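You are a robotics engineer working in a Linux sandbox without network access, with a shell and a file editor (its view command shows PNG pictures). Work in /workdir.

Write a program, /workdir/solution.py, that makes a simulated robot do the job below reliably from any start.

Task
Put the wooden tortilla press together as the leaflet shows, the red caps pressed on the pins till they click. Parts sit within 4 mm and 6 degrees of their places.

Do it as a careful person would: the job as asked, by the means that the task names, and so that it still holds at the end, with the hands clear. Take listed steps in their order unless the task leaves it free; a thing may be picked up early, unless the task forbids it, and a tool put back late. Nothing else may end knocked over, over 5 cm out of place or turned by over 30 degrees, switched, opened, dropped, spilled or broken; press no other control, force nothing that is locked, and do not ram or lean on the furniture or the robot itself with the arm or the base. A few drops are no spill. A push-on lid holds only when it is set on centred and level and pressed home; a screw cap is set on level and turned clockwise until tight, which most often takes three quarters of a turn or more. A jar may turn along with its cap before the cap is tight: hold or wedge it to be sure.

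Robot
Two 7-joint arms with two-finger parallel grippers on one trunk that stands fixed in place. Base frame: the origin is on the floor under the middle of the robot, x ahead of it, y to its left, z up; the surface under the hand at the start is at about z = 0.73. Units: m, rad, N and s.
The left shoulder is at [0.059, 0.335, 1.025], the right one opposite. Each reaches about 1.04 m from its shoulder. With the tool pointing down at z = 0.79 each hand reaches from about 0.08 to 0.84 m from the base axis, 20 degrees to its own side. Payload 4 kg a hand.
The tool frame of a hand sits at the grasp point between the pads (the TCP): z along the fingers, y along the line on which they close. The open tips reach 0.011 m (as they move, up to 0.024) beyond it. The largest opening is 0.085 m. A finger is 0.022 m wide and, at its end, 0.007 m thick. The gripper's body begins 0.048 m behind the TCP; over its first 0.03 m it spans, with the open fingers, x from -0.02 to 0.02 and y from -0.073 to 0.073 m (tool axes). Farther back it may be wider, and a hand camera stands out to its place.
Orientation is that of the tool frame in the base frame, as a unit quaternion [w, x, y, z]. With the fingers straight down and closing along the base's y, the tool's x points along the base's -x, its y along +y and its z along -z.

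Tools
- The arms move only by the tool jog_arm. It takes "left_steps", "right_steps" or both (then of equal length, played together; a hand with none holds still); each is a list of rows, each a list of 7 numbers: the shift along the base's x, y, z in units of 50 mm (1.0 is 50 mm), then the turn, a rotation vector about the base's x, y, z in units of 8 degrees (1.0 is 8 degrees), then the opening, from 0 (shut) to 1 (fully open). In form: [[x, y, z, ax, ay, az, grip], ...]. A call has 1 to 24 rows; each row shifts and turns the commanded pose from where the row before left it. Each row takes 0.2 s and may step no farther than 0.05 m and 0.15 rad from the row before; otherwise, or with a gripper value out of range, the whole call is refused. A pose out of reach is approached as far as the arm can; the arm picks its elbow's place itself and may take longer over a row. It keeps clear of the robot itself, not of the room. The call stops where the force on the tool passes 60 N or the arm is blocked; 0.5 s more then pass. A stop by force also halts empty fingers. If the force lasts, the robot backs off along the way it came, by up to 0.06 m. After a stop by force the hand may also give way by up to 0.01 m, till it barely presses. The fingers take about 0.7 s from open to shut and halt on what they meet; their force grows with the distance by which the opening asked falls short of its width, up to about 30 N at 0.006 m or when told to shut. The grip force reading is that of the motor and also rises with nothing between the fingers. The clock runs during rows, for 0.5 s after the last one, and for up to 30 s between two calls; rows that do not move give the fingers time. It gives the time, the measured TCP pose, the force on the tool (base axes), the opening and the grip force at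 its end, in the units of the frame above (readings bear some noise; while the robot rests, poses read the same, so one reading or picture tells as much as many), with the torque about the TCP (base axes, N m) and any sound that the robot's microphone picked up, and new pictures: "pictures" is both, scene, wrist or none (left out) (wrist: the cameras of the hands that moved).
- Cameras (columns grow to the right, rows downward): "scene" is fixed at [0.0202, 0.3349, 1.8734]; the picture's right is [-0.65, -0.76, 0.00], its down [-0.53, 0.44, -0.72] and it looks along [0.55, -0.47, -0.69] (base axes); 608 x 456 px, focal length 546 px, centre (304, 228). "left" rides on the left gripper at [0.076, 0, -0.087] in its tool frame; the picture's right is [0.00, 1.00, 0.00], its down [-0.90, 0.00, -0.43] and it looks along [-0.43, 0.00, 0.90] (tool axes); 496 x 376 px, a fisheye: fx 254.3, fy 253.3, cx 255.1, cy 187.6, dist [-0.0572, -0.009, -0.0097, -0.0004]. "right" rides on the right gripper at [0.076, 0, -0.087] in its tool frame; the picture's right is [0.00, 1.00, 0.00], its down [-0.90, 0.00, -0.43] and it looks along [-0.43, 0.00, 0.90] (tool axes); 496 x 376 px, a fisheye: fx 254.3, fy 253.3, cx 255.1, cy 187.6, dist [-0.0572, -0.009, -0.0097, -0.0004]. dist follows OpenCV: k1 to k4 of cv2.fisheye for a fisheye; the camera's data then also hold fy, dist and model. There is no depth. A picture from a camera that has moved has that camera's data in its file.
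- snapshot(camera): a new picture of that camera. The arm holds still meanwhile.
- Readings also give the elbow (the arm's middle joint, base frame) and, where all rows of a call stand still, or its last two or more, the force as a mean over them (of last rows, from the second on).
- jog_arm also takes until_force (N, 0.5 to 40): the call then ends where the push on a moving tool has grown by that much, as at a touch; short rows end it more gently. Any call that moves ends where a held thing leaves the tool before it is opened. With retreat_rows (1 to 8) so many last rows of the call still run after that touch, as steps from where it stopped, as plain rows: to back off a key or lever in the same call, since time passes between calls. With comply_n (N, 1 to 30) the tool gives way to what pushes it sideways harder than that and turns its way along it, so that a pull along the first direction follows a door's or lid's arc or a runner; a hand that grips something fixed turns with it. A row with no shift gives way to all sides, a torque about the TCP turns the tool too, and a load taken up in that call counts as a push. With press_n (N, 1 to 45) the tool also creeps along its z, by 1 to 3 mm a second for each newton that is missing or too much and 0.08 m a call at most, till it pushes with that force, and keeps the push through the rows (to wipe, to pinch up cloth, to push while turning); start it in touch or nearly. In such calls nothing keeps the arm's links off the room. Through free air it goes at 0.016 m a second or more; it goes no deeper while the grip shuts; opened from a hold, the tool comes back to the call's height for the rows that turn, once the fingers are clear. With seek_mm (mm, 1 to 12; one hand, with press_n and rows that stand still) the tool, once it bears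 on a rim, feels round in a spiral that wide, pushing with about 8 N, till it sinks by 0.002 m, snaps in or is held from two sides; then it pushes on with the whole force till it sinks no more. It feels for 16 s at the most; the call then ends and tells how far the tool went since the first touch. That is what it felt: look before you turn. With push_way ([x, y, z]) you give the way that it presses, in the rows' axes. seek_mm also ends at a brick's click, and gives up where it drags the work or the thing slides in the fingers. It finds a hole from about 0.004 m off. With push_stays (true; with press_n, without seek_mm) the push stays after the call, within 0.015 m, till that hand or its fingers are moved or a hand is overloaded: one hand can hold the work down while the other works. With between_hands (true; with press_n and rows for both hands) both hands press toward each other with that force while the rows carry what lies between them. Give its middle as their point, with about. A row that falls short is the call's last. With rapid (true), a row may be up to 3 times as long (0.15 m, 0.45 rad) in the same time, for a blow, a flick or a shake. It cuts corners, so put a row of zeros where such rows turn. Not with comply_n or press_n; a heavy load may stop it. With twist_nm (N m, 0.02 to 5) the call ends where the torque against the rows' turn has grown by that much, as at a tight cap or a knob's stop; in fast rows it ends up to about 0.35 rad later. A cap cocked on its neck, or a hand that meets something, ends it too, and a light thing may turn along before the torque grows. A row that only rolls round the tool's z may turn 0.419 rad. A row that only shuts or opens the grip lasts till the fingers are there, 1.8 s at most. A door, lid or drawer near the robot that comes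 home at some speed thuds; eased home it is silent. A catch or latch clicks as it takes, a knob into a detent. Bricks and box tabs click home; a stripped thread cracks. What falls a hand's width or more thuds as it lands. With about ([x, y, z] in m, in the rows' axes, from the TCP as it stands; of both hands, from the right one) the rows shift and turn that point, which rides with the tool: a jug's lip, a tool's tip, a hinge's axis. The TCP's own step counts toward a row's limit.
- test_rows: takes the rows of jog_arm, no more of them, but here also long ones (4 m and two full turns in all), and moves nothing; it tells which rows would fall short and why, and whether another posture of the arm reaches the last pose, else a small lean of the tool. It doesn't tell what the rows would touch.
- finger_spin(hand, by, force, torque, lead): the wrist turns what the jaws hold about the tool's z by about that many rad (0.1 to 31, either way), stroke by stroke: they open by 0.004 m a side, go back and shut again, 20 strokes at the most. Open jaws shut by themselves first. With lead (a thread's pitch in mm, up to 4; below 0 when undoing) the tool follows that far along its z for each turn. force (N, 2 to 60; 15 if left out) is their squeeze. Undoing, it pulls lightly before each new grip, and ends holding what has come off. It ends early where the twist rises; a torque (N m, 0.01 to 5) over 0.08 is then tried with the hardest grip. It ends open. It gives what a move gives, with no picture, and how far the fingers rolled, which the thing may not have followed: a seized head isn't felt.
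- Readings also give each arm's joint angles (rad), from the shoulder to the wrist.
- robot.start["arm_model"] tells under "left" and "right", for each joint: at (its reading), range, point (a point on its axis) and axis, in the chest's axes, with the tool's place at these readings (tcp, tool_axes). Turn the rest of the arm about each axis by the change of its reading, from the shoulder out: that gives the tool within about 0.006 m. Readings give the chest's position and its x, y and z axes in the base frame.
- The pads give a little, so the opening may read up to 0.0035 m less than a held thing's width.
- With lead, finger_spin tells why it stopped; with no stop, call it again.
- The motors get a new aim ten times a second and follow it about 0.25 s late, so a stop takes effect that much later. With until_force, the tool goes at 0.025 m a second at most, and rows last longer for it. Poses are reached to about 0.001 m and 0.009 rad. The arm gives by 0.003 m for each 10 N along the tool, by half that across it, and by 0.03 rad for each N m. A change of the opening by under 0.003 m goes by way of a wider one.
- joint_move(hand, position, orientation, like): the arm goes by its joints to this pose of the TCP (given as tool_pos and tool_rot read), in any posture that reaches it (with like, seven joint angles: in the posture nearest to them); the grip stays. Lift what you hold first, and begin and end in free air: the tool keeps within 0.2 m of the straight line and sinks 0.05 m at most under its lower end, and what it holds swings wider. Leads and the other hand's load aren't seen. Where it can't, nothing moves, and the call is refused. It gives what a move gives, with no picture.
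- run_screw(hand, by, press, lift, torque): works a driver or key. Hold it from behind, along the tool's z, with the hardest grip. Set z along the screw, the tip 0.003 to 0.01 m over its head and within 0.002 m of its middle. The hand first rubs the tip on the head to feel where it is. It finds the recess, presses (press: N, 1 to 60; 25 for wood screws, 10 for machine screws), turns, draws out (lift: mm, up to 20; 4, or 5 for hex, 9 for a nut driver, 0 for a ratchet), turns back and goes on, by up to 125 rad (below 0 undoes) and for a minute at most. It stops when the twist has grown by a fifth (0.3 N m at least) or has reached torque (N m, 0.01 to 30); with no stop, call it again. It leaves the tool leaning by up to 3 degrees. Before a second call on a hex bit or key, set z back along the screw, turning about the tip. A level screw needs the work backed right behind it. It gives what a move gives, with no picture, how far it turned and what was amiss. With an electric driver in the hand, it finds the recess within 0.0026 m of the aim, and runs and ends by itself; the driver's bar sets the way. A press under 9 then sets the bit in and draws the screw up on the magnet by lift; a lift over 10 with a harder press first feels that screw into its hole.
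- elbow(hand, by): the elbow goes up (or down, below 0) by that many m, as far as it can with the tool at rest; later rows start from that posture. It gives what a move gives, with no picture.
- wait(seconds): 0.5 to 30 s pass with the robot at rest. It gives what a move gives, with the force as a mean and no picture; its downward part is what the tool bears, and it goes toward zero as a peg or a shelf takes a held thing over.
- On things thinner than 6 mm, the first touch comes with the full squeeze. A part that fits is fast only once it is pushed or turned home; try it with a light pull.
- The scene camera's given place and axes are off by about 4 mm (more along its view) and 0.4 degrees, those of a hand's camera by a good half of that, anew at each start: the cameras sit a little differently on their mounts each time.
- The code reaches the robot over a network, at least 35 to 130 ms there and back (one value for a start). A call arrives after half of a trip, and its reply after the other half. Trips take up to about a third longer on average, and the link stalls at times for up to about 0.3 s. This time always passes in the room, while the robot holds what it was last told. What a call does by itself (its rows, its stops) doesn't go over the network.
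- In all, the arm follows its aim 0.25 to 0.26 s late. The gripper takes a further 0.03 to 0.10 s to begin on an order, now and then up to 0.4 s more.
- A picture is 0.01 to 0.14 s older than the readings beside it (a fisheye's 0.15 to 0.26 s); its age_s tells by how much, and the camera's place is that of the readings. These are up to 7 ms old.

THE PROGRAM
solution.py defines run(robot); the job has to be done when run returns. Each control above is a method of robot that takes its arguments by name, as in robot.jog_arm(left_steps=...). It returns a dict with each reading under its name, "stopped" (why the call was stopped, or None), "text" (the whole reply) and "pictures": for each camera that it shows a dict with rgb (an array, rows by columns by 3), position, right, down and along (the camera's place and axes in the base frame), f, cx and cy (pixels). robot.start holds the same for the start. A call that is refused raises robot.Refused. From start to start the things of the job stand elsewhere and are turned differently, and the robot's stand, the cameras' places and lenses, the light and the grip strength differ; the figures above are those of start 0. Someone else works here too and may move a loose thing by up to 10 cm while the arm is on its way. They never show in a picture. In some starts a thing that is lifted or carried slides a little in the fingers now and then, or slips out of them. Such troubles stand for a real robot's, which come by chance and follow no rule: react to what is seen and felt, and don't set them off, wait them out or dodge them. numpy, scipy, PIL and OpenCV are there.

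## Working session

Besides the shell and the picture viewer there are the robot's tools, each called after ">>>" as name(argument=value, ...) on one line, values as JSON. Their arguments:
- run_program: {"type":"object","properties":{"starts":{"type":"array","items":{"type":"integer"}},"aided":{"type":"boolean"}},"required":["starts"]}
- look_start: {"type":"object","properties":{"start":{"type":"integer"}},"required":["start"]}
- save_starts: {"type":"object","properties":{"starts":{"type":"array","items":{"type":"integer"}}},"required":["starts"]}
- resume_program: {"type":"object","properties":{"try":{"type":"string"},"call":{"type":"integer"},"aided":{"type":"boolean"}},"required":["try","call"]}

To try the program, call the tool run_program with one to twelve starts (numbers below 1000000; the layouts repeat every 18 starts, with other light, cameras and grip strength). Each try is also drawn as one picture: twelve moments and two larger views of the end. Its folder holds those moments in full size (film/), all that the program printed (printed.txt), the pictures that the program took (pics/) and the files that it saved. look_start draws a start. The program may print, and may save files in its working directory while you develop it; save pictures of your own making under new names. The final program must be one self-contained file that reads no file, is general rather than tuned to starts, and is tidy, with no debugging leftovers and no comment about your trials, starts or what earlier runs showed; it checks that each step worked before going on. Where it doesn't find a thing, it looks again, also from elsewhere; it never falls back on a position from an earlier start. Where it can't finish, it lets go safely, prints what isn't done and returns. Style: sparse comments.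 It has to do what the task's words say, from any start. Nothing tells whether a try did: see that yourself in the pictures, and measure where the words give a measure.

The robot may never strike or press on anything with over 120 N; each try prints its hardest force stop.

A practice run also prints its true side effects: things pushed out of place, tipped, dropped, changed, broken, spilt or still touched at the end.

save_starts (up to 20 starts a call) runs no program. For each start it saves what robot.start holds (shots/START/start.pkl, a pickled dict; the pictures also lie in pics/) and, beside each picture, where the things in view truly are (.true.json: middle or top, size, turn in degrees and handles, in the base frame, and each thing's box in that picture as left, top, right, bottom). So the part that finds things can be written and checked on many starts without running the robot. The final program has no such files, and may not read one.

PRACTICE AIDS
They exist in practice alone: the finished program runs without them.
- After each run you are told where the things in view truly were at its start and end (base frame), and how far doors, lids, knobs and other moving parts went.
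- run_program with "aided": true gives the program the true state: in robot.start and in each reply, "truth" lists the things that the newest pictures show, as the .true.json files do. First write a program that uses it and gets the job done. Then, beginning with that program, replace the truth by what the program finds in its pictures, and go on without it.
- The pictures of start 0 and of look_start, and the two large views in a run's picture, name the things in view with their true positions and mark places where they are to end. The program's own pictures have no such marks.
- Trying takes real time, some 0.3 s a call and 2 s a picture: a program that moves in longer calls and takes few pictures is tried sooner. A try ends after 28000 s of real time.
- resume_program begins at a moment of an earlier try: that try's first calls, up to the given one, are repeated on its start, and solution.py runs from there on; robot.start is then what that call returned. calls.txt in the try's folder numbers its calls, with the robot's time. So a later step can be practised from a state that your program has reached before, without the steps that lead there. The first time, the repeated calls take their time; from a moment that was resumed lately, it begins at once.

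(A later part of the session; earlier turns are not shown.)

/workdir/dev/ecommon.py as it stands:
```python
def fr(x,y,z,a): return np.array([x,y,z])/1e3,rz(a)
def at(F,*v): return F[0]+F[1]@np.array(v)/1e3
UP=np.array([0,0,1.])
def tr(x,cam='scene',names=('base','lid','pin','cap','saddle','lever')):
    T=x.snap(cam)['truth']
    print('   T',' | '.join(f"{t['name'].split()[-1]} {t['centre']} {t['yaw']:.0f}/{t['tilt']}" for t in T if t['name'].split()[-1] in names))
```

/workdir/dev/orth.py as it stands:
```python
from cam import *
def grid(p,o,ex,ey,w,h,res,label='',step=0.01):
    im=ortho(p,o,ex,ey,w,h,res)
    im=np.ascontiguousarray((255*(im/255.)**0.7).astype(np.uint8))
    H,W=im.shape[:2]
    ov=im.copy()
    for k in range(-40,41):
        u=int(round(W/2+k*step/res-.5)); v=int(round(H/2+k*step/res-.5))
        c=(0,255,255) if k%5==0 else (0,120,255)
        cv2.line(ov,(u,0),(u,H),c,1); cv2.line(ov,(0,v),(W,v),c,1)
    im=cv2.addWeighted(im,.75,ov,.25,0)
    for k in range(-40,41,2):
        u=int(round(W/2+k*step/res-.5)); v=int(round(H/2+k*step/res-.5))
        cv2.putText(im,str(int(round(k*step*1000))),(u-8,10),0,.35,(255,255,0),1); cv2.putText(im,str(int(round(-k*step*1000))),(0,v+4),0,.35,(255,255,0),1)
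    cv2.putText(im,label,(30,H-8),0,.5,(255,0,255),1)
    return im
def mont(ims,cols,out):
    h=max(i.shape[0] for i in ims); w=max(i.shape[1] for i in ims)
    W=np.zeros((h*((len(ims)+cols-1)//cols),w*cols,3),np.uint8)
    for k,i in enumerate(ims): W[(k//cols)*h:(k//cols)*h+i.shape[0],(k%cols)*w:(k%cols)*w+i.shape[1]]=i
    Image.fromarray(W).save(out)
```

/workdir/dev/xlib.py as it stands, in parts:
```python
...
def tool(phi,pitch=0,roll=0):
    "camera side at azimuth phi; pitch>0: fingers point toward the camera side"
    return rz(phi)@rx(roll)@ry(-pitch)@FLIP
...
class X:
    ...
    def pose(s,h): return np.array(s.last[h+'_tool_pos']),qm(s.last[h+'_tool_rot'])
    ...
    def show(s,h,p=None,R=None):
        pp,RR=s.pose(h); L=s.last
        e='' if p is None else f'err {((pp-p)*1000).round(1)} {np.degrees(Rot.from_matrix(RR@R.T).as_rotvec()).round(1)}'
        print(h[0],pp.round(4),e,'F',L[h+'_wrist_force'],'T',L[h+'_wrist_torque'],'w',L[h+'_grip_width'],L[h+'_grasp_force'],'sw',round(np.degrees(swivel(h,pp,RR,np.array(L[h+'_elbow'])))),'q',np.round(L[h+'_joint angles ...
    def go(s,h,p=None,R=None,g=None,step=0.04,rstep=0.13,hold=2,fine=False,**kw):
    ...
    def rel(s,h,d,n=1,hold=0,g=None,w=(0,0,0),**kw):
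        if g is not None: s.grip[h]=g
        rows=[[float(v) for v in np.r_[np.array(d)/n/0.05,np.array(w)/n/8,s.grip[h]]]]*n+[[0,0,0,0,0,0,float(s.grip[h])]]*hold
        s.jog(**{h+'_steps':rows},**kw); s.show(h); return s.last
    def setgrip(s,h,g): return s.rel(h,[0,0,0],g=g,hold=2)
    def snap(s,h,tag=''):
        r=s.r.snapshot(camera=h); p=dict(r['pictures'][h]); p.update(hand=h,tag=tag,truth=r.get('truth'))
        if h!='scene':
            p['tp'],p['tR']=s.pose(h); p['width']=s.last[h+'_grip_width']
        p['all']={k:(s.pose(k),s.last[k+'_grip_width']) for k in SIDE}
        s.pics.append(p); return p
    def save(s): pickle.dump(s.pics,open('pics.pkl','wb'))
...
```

```bash
cd /workdir; ls; ls dev runs; cat dev/xlib.py; cat dev/ecommon.py; cat dev/e4.py; cat dev/e5.py; cat dev/mk.sh
```

```text
dev
pics
runs
shots
solution.py
start0
dev:
c1.pkl
c1.py
c2.py
c2fix.pkl
c2free.pkl
c3.py
c4.py
c5.pkl
c5.py
c6.py
c7.py
calfit.py
cam.py
e1.py
e2.py
e3.py
e4.py
e5.py
ecommon.py
mk.sh
mont.py
orth.py
sheet.py
xlib.py

runs:
002_start7
003_start0
004_start13
005_start12
006_start12
007_start12
import numpy as np, pickle
from scipy.spatial.transform import Rotation as Rot
def rz(a): return Rot.from_euler('z',a,degrees=True).as_matrix()
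def ry(a): return Rot.from_euler('y',a,degrees=True).as_matrix()
def rx(a): return Rot.from_euler('x',a,degrees=True).as_matrix()
def qm(q): return Rot.from_quat([q[1],q[2],q[3],q[0]]).as_matrix()
def mq(R):
    q=Rot.from_matrix(R).as_quat(); return [float(q[3]),float(q[0]),float(q[1]),float(q[2])]
FLIP=np.diag([1.,-1.,-1.])
CAM=np.array([0.076,0,-0.087])
CAMR=np.array([[0,1,0],[-0.9019,0,-0.432],[-0.432,0,0.9019]])
SIDE={'left':1,'right':-1}
def tool(phi,pitch=0,roll=0):
    "camera side at azimuth phi; pitch>0: fingers point toward the camera side"
    return rz(phi)@rx(roll)@ry(-pitch)@FLIP
def ik(h,p,R,sw=0.):
    S=np.array([0.06,0.33*SIDE[h],1.025]); W=p-0.3095*R[:,2]; d=W-S; L=np.linalg.norm(d); a,b=0.4208,0.3143
    if L>a+b: return None
    u=d/L; up=np.array([0,0,1.])-u*u[2]; up/=np.linalg.norm(up); out=np.cross(up,u)*SIDE[h]
    c=(a*a+L*L-b*b)/(2*L); E=S+u*c+np.sqrt(a*a-c*c)*(up*np.cos(sw)+out*np.sin(sw))
    e=(E-S)/a; f=(W-E)/b
    q1=np.arctan2(e[1],e[0]); q2=np.arccos(e[2]); M=rz(np.degrees(q1))@ry(np.degrees(q2)); g=M.T@f
    q3=np.arctan2(g[1],g[0]); q4=np.arccos(g[2]); M=M@rz(np.degrees(q3))@ry(np.degrees(q4)); g=M.T@R[:,2]
    q5=np.arctan2(g[1],g[0]); q6=np.arccos(g[2]); M=M@rz(np.degrees(q5))@ry(np.degrees(q6)); g=-M.T@R[:,0]
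    q7=np.arctan2(g[1],g[0]); s=SIDE[h]
    return np.array([-s*q1,q2,s*q3,q4,s*q5,q6,s*q7])
def swivel(h,p,R,E):
    S=np.array([0.06,0.33*SIDE[h],1.025]); W=p-0.3095*R[:,2]; d=W-S; u=d/np.linalg.norm(d)
    up=np.array([0,0,1.])-u*u[2]; up/=np.linalg.norm(up); out=np.cross(up,u)*SIDE[h]
    return np.arctan2((E-S)@out,(E-S)@up)
def split(h,p,R):
    z=R[:,2]; ax=np.cross([0,0,-1.],z); s=np.linalg.norm(ax); t=ax/(s+1e-12)*np.arctan2(s,-z[2])
    x=Rot.from_rotvec(-t).apply(R[:,0]); phi=np.arctan2(x[1],x[0])
    W=p-0.3095*z; al=np.arctan2(W[1]-0.33*SIDE[h],W[0]-0.06)-0.2*SIDE[h]
    return np.r_[p,t[:2],al+(phi-al+np.pi)%(2*np.pi)-np.pi]
def join(v):
    return v[:3],Rot.from_rotvec([v[3],v[4],0]).as_matrix()@rz(np.degrees(v[5]))@FLIP
class X:
    def __init__(s,robot):
        s.r=robot; s.last=robot.start; s.grip={h:min(1,s.last[h+'_grip_width']/0.085) for h in('left','right')}; s.pics=[]; s.quiet=False
    def pose(s,h): return np.array(s.last[h+'_tool_pos']),qm(s.last[h+'_tool_rot'])
    def truth(s,cam='scene'):
        return s.r.snapshot(camera=cam)['truth']
    def jog(s,**kw):
        s.last=s.r.jog_arm(**{'pictures':'none',**kw})
        if s.last['stopped']: print('STOP',s.last['stopped'])
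        extra=[l for l in s.last['text'].split('\n') if not l.startswith(('left_','right_','time','chest','left joints','right joints'))]
        if extra: print('   #',extra)
        return s.last
    def show(s,h,p=None,R=None):
        pp,RR=s.pose(h); L=s.last
        e='' if p is None else f'err {((pp-p)*1000).round(1)} {np.degrees(Rot.from_matrix(RR@R.T).as_rotvec()).round(1)}'
        print(h[0],pp.round(4),e,'F',L[h+'_wrist_force'],'T',L[h+'_wrist_torque'],'w',L[h+'_grip_width'],L[h+'_grasp_force'],'sw',round(np.degrees(swivel(h,pp,RR,np.array(L[h+'_elbow'])))),'q',np.round(L[h+'_joint angles'][3:],1),'t',L['time'])
    def go(s,h,p=None,R=None,g=None,step=0.04,rstep=0.13,hold=2,fine=False,**kw):
        p0,R0=s.pose(h)
        p=p0 if p is None else np.array(p,float); R=R0 if R is None else R
        if g is not None: s.grip[h]=g
        q=ik(h,p,R,0.3)
        if q is None or q[3]<0.25 or q[5]>2.0 or abs(q[6])>3.0:
            print('UNREACHABLE',h,p,q); return None
        a,b=split(h,p0,R0),split(h,p,R)
        n=max(1,int(np.ceil(max(np.linalg.norm((b-a)[:3])/step,np.linalg.norm((b-a)[3:])/rstep))))
        P=[join(a+(b-a)*k/n) for k in range(n+1)]
        rows=[[float(v) for v in np.r_[(B[0]-A[0])/0.05,Rot.from_matrix(B[1]@A[1].T).as_rotvec()/np.radians(8),s.grip[h]]] for A,B in zip(P,P[1:])]
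        rows+=[[0,0,0,0,0,0,float(s.grip[h])]]*hold
        while rows:
            s.jog(**{h+'_steps':rows[:24]},**kw); rows=rows[24:]
            if s.last['stopped']: break
        if fine and not s.last['stopped']: return s.go(h,p,R)
        if not s.quiet: s.show(h,p,R)
        return s.last
    def rel(s,h,d,n=1,hold=0,g=None,w=(0,0,0),**kw):
        if g is not None: s.grip[h]=g
        rows=[[float(v) for v in np.r_[np.array(d)/n/0.05,np.array(w)/n/8,s.grip[h]]]]*n+[[0,0,0,0,0,0,float(s.grip[h])]]*hold
        s.jog(**{h+'_steps':rows},**kw); s.show(h); return s.last
    def setgrip(s,h,g): return s.rel(h,[0,0,0],g=g,hold=2)
    def snap(s,h,tag=''):
        r=s.r.snapshot(camera=h); p=dict(r['pictures'][h]); p.update(hand=h,tag=tag,truth=r.get('truth'))
        if h!='scene':
            p['tp'],p['tR']=s.pose(h); p['width']=s.last[h+'_grip_width']
        p['all']={k:(s.pose(k),s.last[k+'_grip_width']) for k in SIDE}
        s.pics.append(p); return p
    def save(s): pickle.dump(s.pics,open('pics.pkl','wb'))
    def look(s,h,target,dist,R,tag=''):
        if s.go(h,np.array(target)-R@CAMR[2]*dist-R@CAM,R) is None: return
        return s.snap(h,tag)
def fr(x,y,z,a): return np.array([x,y,z])/1e3,rz(a)
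def at(F,*v): return F[0]+F[1]@np.array(v)/1e3
UP=np.array([0,0,1.])
def tr(x,cam='scene',names=('base','lid','pin','cap','saddle','lever')):
    T=x.snap(cam)['truth']
    print('   T',' | '.join(f"{t['name'].split()[-1]} {t['centre']} {t['yaw']:.0f}/{t['tilt']}" for t in T if t['name'].split()[-1] in names))
def fr(x,y,z,a): return np.array([x,y,z])/1e3,rz(a)
def at(F,*v): return F[0]+F[1]@np.array(v)/1e3
UP=np.array([0,0,1.])
def run(robot):
    x=X(robot)
    B=fr(607.07,64.06,742,0.24); Ld=fr(543.6,345.65,742,149.64)
    h='left'
    x.go(h,[0.42,0.3,1.04],tool(0))
    x.go('right',[0.45,-0.3,1.0],tool(-90))
    g=at(Ld,9,0,44.5)
    x.go(h,g+.08*UP,tool(149.64),g=0.6)
    x.go(h,g,fine=True)
    for k in range(3): x.last=robot.wait(seconds=0.5); x.show(h,g,tool(149.64))
    x.snap(h,'pre'); x.setgrip(h,0); x.snap(h,'lidheld')
    x.rel(h,[0,0,.12],6,4); x.snap(h,'lidheld')
    t=at(B,9,0,28+44.5)
    x.go(h,t+.12*UP,tool(0.24)); x.snap(h,'lidheld')
    x.go(h,t+.04*UP,fine=True); x.snap(h,'lidheld')
    x.rel(h,[0,0,-.045],9,until_force=6); x.last=robot.wait(seconds=0.5); x.show(h,t,tool(0.24)); x.snap(h,'lidheld')
    x.setgrip(h,.6); x.rel(h,[0,0,.1],4,2); print(x.snap(h,'lidon')['truth'])
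    x.go(h,[0.5,0.35,1.0])
    h='right'
    g=np.array([.6325,-.1715+.0125,.762+.0215])
    x.go(h,g+.06*UP,tool(-90),g=0.5)
    x.go(h,g,fine=True); x.snap(h,'prepin'); x.setgrip(h,0); x.snap(h,'pinheld')
    x.rel(h,[0,0,.1],5,4); x.snap(h,'pinheld')
    t=at(B,115,30+76+12.5+5,45.2+21.5)
    R=tool(-89.76,0,20); t=at(B,115,30+76+12.5+5,45.2)-R[:,2]*.0215
    x.go(h,[.62,0,.93],R); x.snap(h,'pinheld')
    x.save()
def run(robot):
    x=X(robot); x.grip['right']=0
    B=fr(607.07,64.06,742,0.24); h='right'
    R=tool(-89.76,0,34); t=at(B,115,30+76+12.5+5,45.2)-R[:,2]*.0221+R[:,0]*0.0
    x.go(h,t+.07*UP,R); x.go(h,t,R)
    for k in range(4): x.go(h,t,R,hold=0)
    x.snap(h,'pinheld'); tr(x,h)
    for k in range(8):
        r=x.rel(h,B[1]@[0,-.011,0],5,2,until_force=8)
        if k in(0,2,6): tr(x,h)
        if r['stopped']: break
    tr(x,h)
    x.rel(h,[0,0,0],2)
    x.save()
#!/bin/bash
cd /workdir/dev; cat "$@" > ../solution.py
```

```bash
cd /workdir; cat dev/calfit.py; cat dev/cam.py; cat dev/sheet.py; cat runs/007_start12/calls.txt | tail -30; cat runs/007_start12/printed.txt
```

```text
import numpy as np, cv2, pickle
from scipy.spatial.transform import Rotation as Rot
from scipy.optimize import least_squares
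from cam import *
from orth import mont
from xlib import rz
def prims(name,D):
    g=D
    B=lambda x0,x1,y0,y1,z0,z1:('box',np.array([x0,y0,z0])/1e3,np.array([x1,y1,z1])/1e3)
    def C(ax,c,a0,a1,r,t='cyl'):
        lo=np.array(c,float); hi=lo.copy(); lo[ax]=a0; hi[ax]=a1
        return (t,lo/1e3,hi/1e3,ax,r/1e3)
    if name=='base':
        P=[B(-g['px'],g['px'],-g['py'],g['py'],g['b0'],g['pz']),B(-g['ex'],-g['px'],-g['fy'],g['fy'],g['b0'],g['pz']),B(g['px'],g['ex'],-g['fy'],g['fy'],g['b0'],g['sz']),C(2,(0,0,0),g['dz'],g['dz'],g['dr'],'ring')]
        for s,hx,hz,bz in((1,g['hx'],g['hz'],g['hb']),(-1,g['tx'],g['tz'],g['tb'])):
            a,b=sorted((s*g['bx'],s*g['ex'])); P.append(B(a,b,-g['fy'],g['fy'],g['pz'],bz))
            for y0,y1 in((g['gy'],g['ey']),(-g['ey'],-g['gy'])):
                P+=[C(1,(s*hx,0,hz),y0,y1,g['er']),B(s*hx-g['er']+.3,s*hx+g['er']-.3,y0,y1,g['pz'],hz-9)]
            for y in (g['ey'],-g['ey']): P.append(C(1,(s*hx,0,hz),y,y,g['hr'],'ring'))
        P.append(B(-g['tx']-g['er']+.3,-g['tx']+g['er']-.3,-g['gy'],g['gy'],g['pz'],g['tf']))
        return P
    if name=='lid':
        P=[B(-g['lx'],g['lx'],-g['ly'],g['ly'],0,g['lz']),B(-g['r0'],g['lx'],-g['ry'],g['ry'],g['lz'],g['rz']),B(g['lx'],g['kx']-6,-g['ry'],g['ry'],g['nz'],g['rz']),C(1,(g['kx'],0,g['kz']),-g['ry'],g['ry'],g['kr'])]
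        for y in (g['ry'],-g['ry']): P.append(C(1,(g['kx'],0,g['kz']),y,y,g['khr'],'ring'))
        for x in (g['g0'],g['g1']): P.append(C(2,(x,0,0),g['rz'],43,4))
        return P
    if name=='lever':
        P=[C(1,(0,0,0),-g['vy'],g['vy'],g['vr']),B(10,g['v1'],-g['vy'],g['vy'],-g['vb'],g['vt']),B(g['v1'],g['v2'],-g['wy'],g['wy'],-g['wz'],g['wz'])]
        for y in (g['vy'],-g['vy']): P.append(C(1,(0,0,0),y,y,g['vh'],'ring'))
        return P
    if name=='saddle':
        return [B(-g['sx'],g['sx'],-g['sy'],g['sy'],0,g['sh'])]+[C(2,(s*g['so'],0,0),g['sh'],g['sh'],g['sr'],'ring') for s in(1,-1)]
    if name.startswith('cap'):
        return [C(0,(0,0,0),0,g['cl'],g['cr']),C(0,(0,0,0),0,0,g['ch'],'ring')]
    if name.startswith('pin'):
        return [C(0,(0,0,0),-g['nl'],0,g['nr']),C(0,(0,0,0),0,g['ns'],g['nq'])]
D0=dict(b0=4,px=85,py=85,pz=23,sz=27,ex=140,fy=30,dz=24,dr=70,hx=116,hz=44,hb=48,tx=116,tz=94,tb=96,bx=134,gy=15,ey=30,er=16,hr=4.7,tf=77,
 lx=78,ly=78,lz=20,r0=60,ry=14,rz=34,kx=116,kz=19,kr=16,nz=5,khr=4.7,g0=0,g1=30,
 vy=14,vr=16,v1=168,vb=12,vt=12,v2=250,wy=13,wz=10,vh=4.7,sx=28,sy=14,sh=20,so=15,sr=5,cl=23,cr=11,ch=4.3,nl=24,nr=11,ns=71,nq=4)
def blocked(P,X,d,tmin=0.0008,tmax=1e9,sh=0.0002):
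    hit=np.zeros(len(X),bool)
    for p in P:
        if p[0]=='ring': continue
        with np.errstate(all='ignore'):
            if p[0]=='box':
                a=(p[1]+sh-X)/d; b=(p[2]-sh-X)/d; t0=np.minimum(a,b).max(1); t1=np.maximum(a,b).min(1)
            else:
                ax=p[3]; o=[i for i in range(3) if i!=ax]; a=(p[1][ax]+sh-X[:,ax])/d[:,ax]; b=(p[2][ax]-sh-X[:,ax])/d[:,ax]
                q=(X-p[1])[:,o]; e=d[:,o]; A=(e*e).sum(1); Bq=(q*e).sum(1); s=np.sqrt(Bq*Bq-A*((q*q).sum(1)-(p[4]-sh)**2))
                t0=np.maximum(np.minimum(a,b),(-Bq-s)/A); t1=np.minimum(np.maximum(a,b),(-Bq+s)/A)
            hit|=(t1>np.maximum(t0,tmin))&(t0<tmax)
    return hit
def inside(P,X,skip,m=0.0004):
    r=np.zeros(len(X),bool)
    for i,p in enumerate(P):
        if p[0]=='ring': continue
        if p[0]=='box': k=((X>p[1]-m)&(X<p[2]+m)).all(1)
        else:
            ax=p[3]; o=[j for j in range(3) if j!=ax]; k=(X[:,ax]>p[1][ax]-m)&(X[:,ax]<p[2][ax]+m)&(np.linalg.norm((X-p[1])[:,o],axis=1)<p[4]+m)
        r|=k&(skip!=i)
    return r
def samples(P,c,step=0.003):
    "rows: prim, a,b,c (box: fractions; cyl: axial fraction, cos, sin), tangent, silhouette flag"
    S=[]
    for i,p in enumerate(P):
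        if p[0]=='box':
            lo,hi=p[1],p[2]
            for ax in range(3):
                o=[j for j in range(3) if j!=ax]; L=hi[ax]-lo[ax]; n=int((L-0.004)/step)
                if n<1: continue
                f=(0.002+(np.arange(n)+.5)/n*(L-0.004))/L
                for u in(0,1):
                    for v in(0,1):
                        k=int(c[o[0]]>hi[o[0]] if u else c[o[0]]<lo[o[0]])+int(c[o[1]]>hi[o[1]] if v else c[o[1]]<lo[o[1]])
                        if not k: continue
                        r=np.zeros((n,8)); r[:,0]=i; r[:,1+ax]=f; r[:,1+o[0]]=u; r[:,1+o[1]]=v; r[:,4+ax]=1; r[:,7]=k==1; S.append(r)
        else:
            _,lo,hi,ax,R=p; o=[j for j in range(3) if j!=ax]; q=(c-lo)[o]; n=max(14,int(2*np.pi*R/step)); a=np.arange(n)*2*np.pi/n
            for e in((0,) if p[0]=='ring' else(0,1)):
                k=((np.cos(a)*q[0]+np.sin(a)*q[1]>R).astype(int)+int(c[ax]>hi[ax] if e else c[ax]<lo[ax])) if p[0]=='cyl' else np.ones(n)*(abs(c[ax]-lo[ax])>.3*np.linalg.norm(c-lo))
                r=np.zeros((n,8)); r[:,0]=i; r[:,1]=e; r[:,2]=np.cos(a); r[:,3]=np.sin(a); r[:,4+o[0]]=-np.sin(a); r[:,4+o[1]]=np.cos(a); r[:,7]=k==1; S.append(r[k>0])
            if p[0]=='cyl' and np.linalg.norm(q)>R:
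                L=hi[ax]-lo[ax]; n=max(1,int((L-0.002)/step)); f=(0.001+(np.arange(n)+.5)/n*(L-0.002))/L
                for s in(1,-1):
                    a=np.arctan2(q[1],q[0])+s*np.arccos(R/np.linalg.norm(q)); r=np.zeros((n,8)); r[:,0]=i; r[:,1]=f; r[:,2]=np.cos(a); r[:,3]=np.sin(a); r[:,4+ax]=1; r[:,7]=1; S.append(r)
    S=np.concatenate(S); X=points(P,S); d=c-X; d/=np.linalg.norm(d,axis=1)[:,None]
    ring=np.array([p[0]=='ring' for p in P])[S[:,0].astype(int)]
    ok=~blocked(P,X,d)&(ring|~inside(P,X,S[:,0]))
    S[:,7]=np.where(ring,2,S[:,7]*(1+2*~blocked(P,X,-d)))
    return S[ok]
def points(P,S):
    X=np.zeros((len(S),3))
    for i in np.unique(S[:,0]).astype(int):
        m=S[:,0]==i; p=P[i]
        if p[0]=='box': X[m]=p[1]+S[m,1:4]*(p[2]-p[1])
        else:
            o=[j for j in range(3) if j!=p[3]]; x=p[1]+S[m,1:2]*(p[2]-p[1]); x[:,o]+=p[4]*S[m,2:4]; X[m]=x
    return X
def corrected(p,e):
    q=dict(p); A=axes(p); q['position']=p['position']+A.T@e[:3]; A2=Rot.from_rotvec(e[3:]).as_matrix().T@A
    q['right'],q['down'],q['along']=A2; return q
def gmask(p):
    m=np.zeros(p['rgb'].shape[:2],np.uint8)
    L=np.array([(30,376),(40,300),(70,268),(105,262),(140,220),(174,220),(174,260),(155,305),(190,340),(255,340),(255,376)])
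    cv2.fillPoly(m,[L,np.c_[508-L[:,0],L[:,1]]],1)
    yy,xx=np.mgrid[:376,:496]; m[np.hypot(xx-p['cx'],yy-p['cy'])>235]=1
    m[:3]=1;m[-3:]=1
    return m
def search(p,uv,n,rad):
    if 'F' not in p:
        f=p['rgb'].astype(np.float32); y=f.mean(2); p['F']=cv2.GaussianBlur(np.dstack([y,1.5*(f[...,0]-f[...,1]),1.0*(f[...,1]-f[...,2])]),(0,0),.6); p['M']=gmask(p)
    t=np.arange(-rad-1,rad+1.01,.5); q=(uv[:,None]+t[None,:,None]*n[:,None]).astype(np.float32)
    v=cv2.remap(p['F'],q[...,0],q[...,1],cv2.INTER_CUBIC); m=cv2.remap(p['M'],q[...,0],q[...,1],cv2.INTER_NEAREST,borderValue=1).any(1)
    g=np.linalg.norm(v[:,2:]-v[:,:-2],axis=2); t=t[1:-1]
    pk=(g[:,1:-1]>=g[:,2:])&(g[:,1:-1]>g[:,:-2]); k=np.argmax(pk*g[:,1:-1]*np.exp(-.5*(t[1:-1]/rad)**2),1)+1; i=np.arange(len(k))
    a,b,c=g[i,k-1],g[i,k],g[i,k+1]; d=t[k]+.25*(a-c)/(a-2*b+c-1e-9)
    return d,b*pk[i,k-1]*~m
def poseof(v): return np.array(v[:3]),Rot.from_rotvec([v[4],v[5],0]).as_matrix()@rz(np.degrees(v[3]))
def match(p,P,v,rad):
    o,R=poseof(v); S=samples(P,(p['position']-o)@R); X=points(P,S)@R.T+o
    uv=project(p,X); t=project(p,X+S[:,4:7]@R.T*1e-4)-uv; L=np.linalg.norm(t,axis=1); n=np.c_[-t[:,1],t[:,0]]/L[:,None]
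    d,s=search(p,uv,n,rad); ok=(s>4)&(L*1e4*np.linalg.norm(X-p['position'],axis=1)>100)
    return S[ok],(uv+n*d[:,None])[ok],n[ok],np.minimum(s[ok]/20,1),uv
def draw(p,P,v,sc=2,im=None):
    o,R=poseof(v); S=samples(P,(p['position']-o)@R,0.002); uv=project(p,points(P,S)@R.T+o)
    if im is None: im=cv2.resize(p['rgb'],None,fx=sc,fy=sc,interpolation=cv2.INTER_CUBIC)
    for u,k in zip(uv,S[:,7]): cv2.circle(im,(int((u[0]+.5)*sc),int((u[1]+.5)*sc)),0,[(0,255,255),(255,255,0),(255,0,255),(0,255,0)][int(k)],2 if sc>2 else 1)
    return im
def bundle(pics,O,D,E,free,rads,use,fixed,verbose=True):
    names=list(O); hands=list(E)
    for rad in rads:
        M=[]
        for i,p in enumerate(pics):
            for nm in names:
                if use(i,nm):
                    q=corrected(p,E[p['hand']]); m=match(q,prims(nm,D),O[nm],rad); p['F'],p['M']=q['F'],q['M']
                    if len(m[0])>5: M.append((i,nm)+m)
        x0=np.r_[np.concatenate([E[h] for h in hands]),np.concatenate([O[n] for n in names]),[D[k]/1e3 for k in free]]
        def un(x):
            E2={h:x[6*i:6*i+6] for i,h in enumerate(hands)}; k=6*len(hands); O2={n:x[k+6*i:k+6*i+6] for i,n in enumerate(names)}
            return E2,O2,{**D,**dict(zip(free,x[k+6*len(names):]*1e3))}
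        def res(x):
            E2,O2,D2=un(x); PP={n:prims(n,D2) for n in names}; r=[]; Q={}
            for i,nm,S,uv,n,w,_ in M:
                if i not in Q: Q[i]=corrected(pics[i],E2[pics[i]['hand']])
                o,R=poseof(O2[nm]); r.append(((project(Q[i],points(PP[nm],S)@R.T+o)-uv)*n).sum(1))
            return np.concatenate(r)
        w0=np.concatenate([m[5] for m in M]); x=x0.copy(); r=res(x)
        J=np.stack([(res(x+np.eye(len(x))[k]*1e-5)-r)/1e-5 for k in range(len(x))],1)
        pr=np.r_[[1/.05]*(6*len(hands)),np.concatenate([[1e6 if j in fixed.get(n,()) else 10 for j in range(6)] for n in names]),[1/.002]*len(free)]
        dx=np.zeros(len(x))
        for it in range(8):
            w=w0/(1+((r+J@dx)/max(.4,rad/6))**2); dx=-np.linalg.solve((J*w[:,None]).T@J+np.diag(pr**2),J.T@(w*r))
        E,O,D=un(x+dx); r=res(x+dx)
        if verbose: print(rad,len(r),'med',np.median(abs(r)).round(3))
    return O,D,E,M,r
import numpy as np, json, cv2
from PIL import Image
def load(path):
    d=json.load(open(path.replace('.png','.json')))
    d={k:(np.array(v) if isinstance(v,list) else v) for k,v in d.items()}
    d['rgb']=np.array(Image.open(path).convert('RGB'))
    return d
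def axes(p): return np.array([p['right'],p['down'],p['along']])
def project(p,X):
    c=(np.asarray(X,float)-p['position'])@axes(p).T
    if 'dist' not in p:
        return np.stack([p['cx']+p['f']*c[...,0]/c[...,2],p['cy']+p['f']*c[...,1]/c[...,2]],-1)
    r=np.hypot(c[...,0],c[...,1])+1e-12; th=np.arctan2(r,c[...,2]); k=p['dist']; t2=th*th
    d=th*(1+t2*(k[0]+t2*(k[1]+t2*(k[2]+t2*k[3]))))
    return np.stack([p['cx']+p['f']*d*c[...,0]/r,p['cy']+p['fy']*d*c[...,1]/r],-1)
def ray(p,uv):
    uv=np.asarray(uv,float)
    x=(uv[...,0]-p['cx'])/p['f']; y=(uv[...,1]-p['cy'])/p.get('fy',p['f'])
    if 'dist' not in p:
        c=np.stack([x,y,np.ones_like(x)],-1)
    else:
        d=np.hypot(x,y)+1e-12; th=d.copy(); k=p['dist']
        for _ in range(20):
            t2=th*th; th=d/(1+t2*(k[0]+t2*(k[1]+t2*(k[2]+t2*k[3]))))
        c=np.stack([np.sin(th)*x/d,np.sin(th)*y/d,np.cos(th)],-1)
    w=c@axes(p)
    return w/np.linalg.norm(w,axis=-1,keepdims=True)
def on_z(p,uv,z):
    r=ray(p,uv); return p['position']+r*((z-p['position'][2])/r[...,2])[...,None]
def ortho(p,o,ex,ey,w,h,res):
    u=(np.arange(int(w/res))+.5)*res-w/2; v=(np.arange(int(h/res))+.5)*res-h/2
    X=np.asarray(o)+u[None,:,None]*np.asarray(ex)+v[:,None,None]*np.asarray(ey)
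    m=project(p,X).astype(np.float32)
    return cv2.remap(p['rgb'],m[...,0],m[...,1],cv2.INTER_CUBIC)
import sys,pickle,glob
from orth import *
run=glob.glob(f'/workdir/runs/{int(sys.argv[1]):03d}_*')[0]
P=pickle.load(open(run+'/pics.pkl','rb'))
cols=int(sys.argv[2]); sc=float(sys.argv[3]); idx=[int(a) for a in sys.argv[4:]] or range(len(P))
ims=[]
for i in idx:
    p=P[i]; im=cv2.resize(p['rgb'],None,fx=sc,fy=sc,interpolation=cv2.INTER_CUBIC); cv2.putText(im,f"{i}{p['hand'][0]} {p['tag']}",(5,20),0,.6,(255,255,0),2); ims.append(im)
mont(ims,cols,'/workdir/pics/m0.png')
28 50.1 s jog_arm
29 51.5 s jog_arm
30 52.7 s jog_arm
31 52.8 s snapshot
32 54.3 s jog_arm
33 54.4 s snapshot
34 56.7 s jog_arm
35 56.8 s snapshot
36 58.8 s jog_arm
37 60.9 s jog_arm
38 62.3 s jog_arm
39 63.1 s jog_arm
40 63.8 s jog_arm
41 64.6 s jog_arm
42 65.5 s jog_arm
43 65.5 s snapshot
44 65.7 s snapshot
45 67.6 s jog_arm
46 67.7 s snapshot
47 69.6 s jog_arm
48 71.6 s jog_arm
49 71.6 s snapshot
50 73.6 s jog_arm
51 75.6 s jog_arm
52 77.5 s jog_arm
53 79.5 s jog_arm
54 79.5 s snapshot
55 81.5 s jog_arm
56 81.6 s snapshot
57 82.5 s jog_arm
r [0.7088 0.1889 0.876 ] err [-0.4  0.9  0.5] [-0.2 -0.1 -0.3] F [0.0, 0.2, -1.2] T [0.01, -0.02, 0.02] w 0.022 32.9 sw -9 q [ 0.5  0.3  1.  -2.5] t 60.9
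r [0.7092 0.1871 0.8054] err [ 0.  -0.9 -0.1] [0.2 0.3 0.2] F [0.5, -0.3, -0.4] T [0.02, 0.0, 0.0] w 0.022 32.5 sw -6 q [ 0.6  0.3  0.9 -2.6] t 62.3
r [0.7088 0.188  0.8052] err [-0.4  0.  -0.3] [-0.2  0.   0.2] F [0.7, 0.8, -0.6] T [-0.02, 0.0, 0.0] w 0.022 32.9 sw -7 q [ 0.6  0.3  0.9 -2.6] t 63.1
r [0.7096 0.1886 0.8056] err [0.4 0.6 0.1] [ 0.  -0.2 -0.2] F [0.0, 0.2, -1.2] T [0.02, 0.01, 0.03] w 0.022 32.8 sw -8 q [ 0.6  0.3  0.9 -2.6] t 63.8
r [0.7097 0.1874 0.805 ] err [ 0.5 -0.6 -0.5] [0.2 0.3 0.2] F [0.0, -0.5, -1.1] T [0.0, 0.03, 0.01] w 0.022 33.1 sw -8 q [ 0.6  0.3  0.9 -2.6] t 64.6
r [0.7086 0.1889 0.8054] err [-0.6  0.9 -0.1] [-0.2 -0.1  0.2] F [0.3, 0.7, -1.0] T [0.0, 0.0, 0.04] w 0.022 32.7 sw -9 q [ 0.6  0.3  0.9 -2.6] t 65.5
   T base [0.607, 0.064, 0.797] -90/0 | lid [0.635, 0.065, 0.793] -90/0 | saddle [0.701, 0.181, 0.752] -98/0 | lever [0.61, -0.081, 0.762] -90/0 | pin [0.693, -0.197, 0.762] -4/90 | pin [0.721, 0.151, 0.788] 0/90 | cap [0.563, -0.196, 0.762] 0/90 | cap [0.503, -0.196, 0.762] 0/90
r [0.7088 0.1774 0.8063]  F [1.2, -0.3, -2.0] T [0.15, 0.02, 0.03] w 0.022 32.6 sw -8 q [ 0.7  0.3  0.9 -2.6] t 67.6
   T base [0.607, 0.064, 0.797] -90/0 | lid [0.635, 0.065, 0.793] -90/0 | saddle [0.701, 0.181, 0.752] -98/0 | lever [0.61, -0.081, 0.762] -90/0 | pin [0.693, -0.197, 0.762] -3/90 | pin [0.721, 0.14, 0.788] 0/90 | cap [0.563, -0.196, 0.762] 0/90 | cap [0.503, -0.196, 0.762] 0/90
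r [0.7087 0.167  0.806 ]  F [1.1, 0.2, -2.1] T [0.06, 0.04, -0.02] w 0.022 32.8 sw -9 q [ 0.7  0.3  0.8 -2.6] t 69.6
r [0.7092 0.1552 0.8061]  F [0.3, 0.7, -0.6] T [0.07, 0.01, -0.01] w 0.022 32.5 sw -8 q [ 0.8  0.3  0.8 -2.6] t 71.6
   T base [0.607, 0.064, 0.797] -90/0 | lid [0.634, 0.064, 0.793] -90/0 | saddle [0.701, 0.181, 0.752] -98/0 | lever [0.61, -0.081, 0.762] -90/0 | pin [0.693, -0.197, 0.762] -3/90 | pin [0.722, 0.117, 0.788] 0/90 | cap [0.563, -0.196, 0.762] 0/90 | cap [0.503, -0.196, 0.762] 0/90
r [0.7087 0.1448 0.8063]  F [0.5, 0.3, -2.4] T [0.12, 0.03, 0.05] w 0.022 32.7 sw -10 q [ 0.8  0.3  0.7 -2.6] t 73.6
r [0.7089 0.1336 0.8065]  F [-0.8, -0.8, -3.4] T [0.11, 0.03, -0.04] w 0.022 32.9 sw -9 q [ 0.9  0.3  0.7 -2.6] t 75.6
r [0.7089 0.1231 0.8065]  F [0.0, 0.2, -2.8] T [0.15, 0.06, 0.06] w 0.022 32.6 sw -10 q [ 0.9  0.3  0.7 -2.6] t 77.5
r [0.709  0.1118 0.8062]  F [1.9, 0.3, -3.5] T [0.02, 0.01, 0.0] w 0.022 32.8 sw -10 q [ 1.   0.3  0.6 -2.6] t 79.5
   T base [0.607, 0.064, 0.797] -90/0 | lid [0.633, 0.064, 0.793] -90/0 | saddle [0.701, 0.181, 0.752] -98/0 | lever [0.61, -0.081, 0.762] -90/0 | pin [0.693, -0.197, 0.762] -2/90 | pin [0.721, 0.074, 0.788] 0/90 | cap [0.563, -0.196, 0.762] 0/90 | cap [0.503, -0.196, 0.762] 0/90
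r [0.7086 0.1025 0.8064]  F [2.9, 2.8, -4.0] T [0.14, 0.0, -0.01] w 0.022 33.0 sw -10 q [ 1.   0.3  0.6 -2.6] t 81.5
   T base [0.606, 0.062, 0.797] -91/0 | lid [0.633, 0.061, 0.793] -91/0 | saddle [0.701, 0.181, 0.752] -98/0 | lever [0.61, -0.081, 0.762] -90/0 | pin [0.693, -0.197, 0.762] -1/90 | pin [0.721, 0.065, 0.788] 1/90 | cap [0.563, -0.196, 0.762] 0/90 | cap [0.503, -0.196, 0.762] 0/90
r [0.7086 0.1025 0.8064]  F [2.7, 4.1, -4.3] T [0.1, 0.02, -0.05] w 0.022 32.7 sw -10 q [ 1.   0.3  0.6 -2.6] t 82.5
```

```bash
cd /workdir; ls start0/pics runs/007_start12 runs/007_start12/* | head -60; cat shots/12/pics/000_scene.true.json 2>/dev/null | head -50; ls shots/12 shots/12/*
```

```text
runs/007_start12/calls.txt
runs/007_start12/film.png
runs/007_start12/pics.pkl
runs/007_start12/printed.txt
runs/007_start12/solution.py

runs/007_start12:
calls.txt
film
film.png
pics
pics.pkl
printed.txt
solution.py

runs/007_start12/film:
00_0s.png
01_5s.png
02_12s.png
03_26s.png
04_36s.png
05_41s.png
06_48s.png
07_54s.png
08_61s.png
09_74s.png
10_80s.png
11_83s.png

runs/007_start12/pics:
053_right.json
053_right.png
054_right.json
054_right.png
057_right.json
057_right.png
060_right.json
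060_right.png
067_right.json
067_right.png
069_right.json
069_right.png

start0/pics:
000_left.json
000_left.png
000_right.json
000_right.png
000_scene.json
000_scene.png
{"time_s": 0.0, "things": [{"name": "wooden press base", "centre": [0.607, 0.064, 0.797], "size": [0.17, 0.28, 0.111], "yaw": -90.0, "tilt": 0, "foot_top_z": [0.742, 0.853], "box": [72, 142, 141, 196]}, {"name": "wooden press lid", "centre": [0.521, 0.359, 0.765], "size": [0.156, 0.21, 0.046], "yaw": 60.0, "tilt": 0, "foot_top_z": [0.742, 0.788], "box": [31, 133, 74, 169]}, {"name": "iron saddle", "centre": [0.701, 0.181, 0.752], "size": [0.028, 0.056, 0.02], "yaw": -98.0, "tilt": 0, "foot_top_z": [0.742, 0.762], "box": [109, 139, 119, 148]}, {"name": "dark press lever", "centre": [0.61, -0.081, 0.762], "size": [0.028, 0.266, 0.033], "yaw": -90.0, "tilt": 0, "foot_top_z": [0.745, 0.778], "box": [107, 162, 160, 209]}, {"name": "hinge pin", "centre": [0.693, -0.197, 0.762], "size": [0.022, 0.022, 0.1], "yaw": -5.0, "tilt": 90, "foot_top_z": [0.751, 0.773], "box": [159, 177, 178, 191]}, {"name": "hinge pin", "centre": [0.633, -0.198, 0.762], "size": [0.022, 0.022, 0.1], "yaw": -5.0, "tilt": 90, "foot_top_z": [0.751, 0.773], "box": [148, 187, 167, 201]}, {"name": "red pin cap", "centre": [0.563, -0.196, 0.762], "size": [0.022, 0.022, 0.024], "yaw": 0.0, "tilt": 90, "foot_top_z": [0.75, 0.774], "box": [141, 202, 149, 209]}, {"name": "red pin cap", "centre": [0.503, -0.196, 0.762], "size": [0.022, 0.022, 0.024], "yaw": 0.0, "tilt": 90, "foot_top_z": [0.75, 0.774], "box": [130, 212, 138, 219]}, {"name": "white prep board", "centre": [0.607, 0.064, 0.746], "size": [0.74, 0.33, 0.031], "yaw": -90.0, "tilt": 0, "foot_top_z": [0.73, 0.761], "box": [33, 114, 202, 244]}, {"name": "dial", "centre": [0.54, -0.61, 0.948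], "moves": "turns", "axis": [0.0, 0.0, -1.0], "pivot": [0.54, -0.61, 0.939], "now": 0.0, "shut_open": [0.0, 355.0], "box": [198, 230, 218, 249]}, {"name": "kitchen timer", "centre": [0.54, -0.61, 0.917], "size": [0.062, 0.062, 0.034], "yaw": -100.0, "tilt": 0, "foot_top_z": [0.9, 0.934], "box": [201, 241, 219, 254]}]}shots/12/start.pkl

shots/12:
pics
start.pkl

shots/12/pics:
000_left.json
000_left.png
000_left.true.json
000_right.json
000_right.png
000_right.true.json
000_scene.json
000_scene.png
000_scene.true.json
```

View /workdir/start0/pics/000_scene.png

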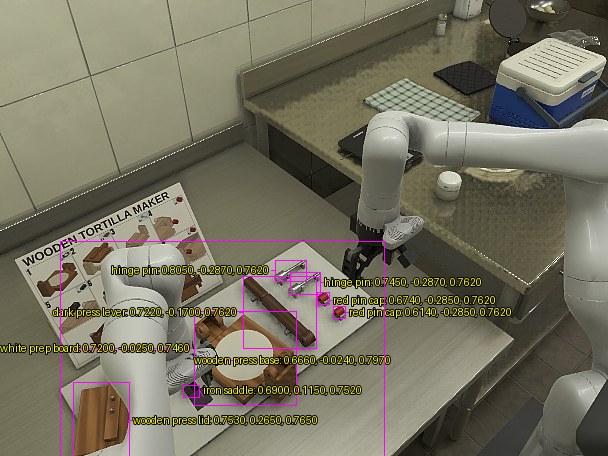

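```bash
cd /workdir/dev; cat > e6.py <<'EOF'
def run(robot):
    x=X(robot); x.grip['right']=0
    B=fr(606.0,62.2,742,-0.9); h='right'
    x.setgrip(h,.42); R=x.pose(h)[1]; x.rel(h,-R[:,2]*.08,4,2); tr(x,h)
    R=tool(-90,-20); c=np.array([.5624,-.196-.002,.762-.0015]); g=c-.024*R[:,2]
    x.go(h,[.58,-.15,.92],R); x.go(h,g+.05*UP,R,g=.4); x.snap(h,'precap'); x.go(h,g,R,until_force=6); x.rel(h,[0,0,0],2); x.snap(h,'precap')
    x.setgrip(h,0); x.snap(h,'capheld'); x.rel(h,[0,0,.06],4,2); tr(x,h)
    Rl=tool(90-.9,-20); cl=at(B,115,54+10.3,45.2-3.8); gl=cl-.024*Rl[:,2]
    x.go('left',gl+[0,.02,.08],Rl,g=0); x.go('left',gl+[0,.02,0],Rl); tr(x,'left')
    x.rel('left',B[1]@[0,-.02,0],8,2,until_force=3); tr(x,'left')
    R=tool(-90.9,-20,0); t=at(B,115,-46-12-6-2,45.2-1.5)-.024*R[:,2]
    x.go(h,t+[0,-.02,.1],R); x.go(h,t,R); tr(x,h)
    for k in range(9):
        r=x.rel(h,B[1]@[0,.003,0],2,2); x.show('left')
        if k%2==0: tr(x,h)
        if abs(r['right_wrist_force'][1])>25: break
    tr(x,h)
    x.save()
EOF
./mk.sh xlib.py ecommon.py e6.py
```

```text
(no output)
```

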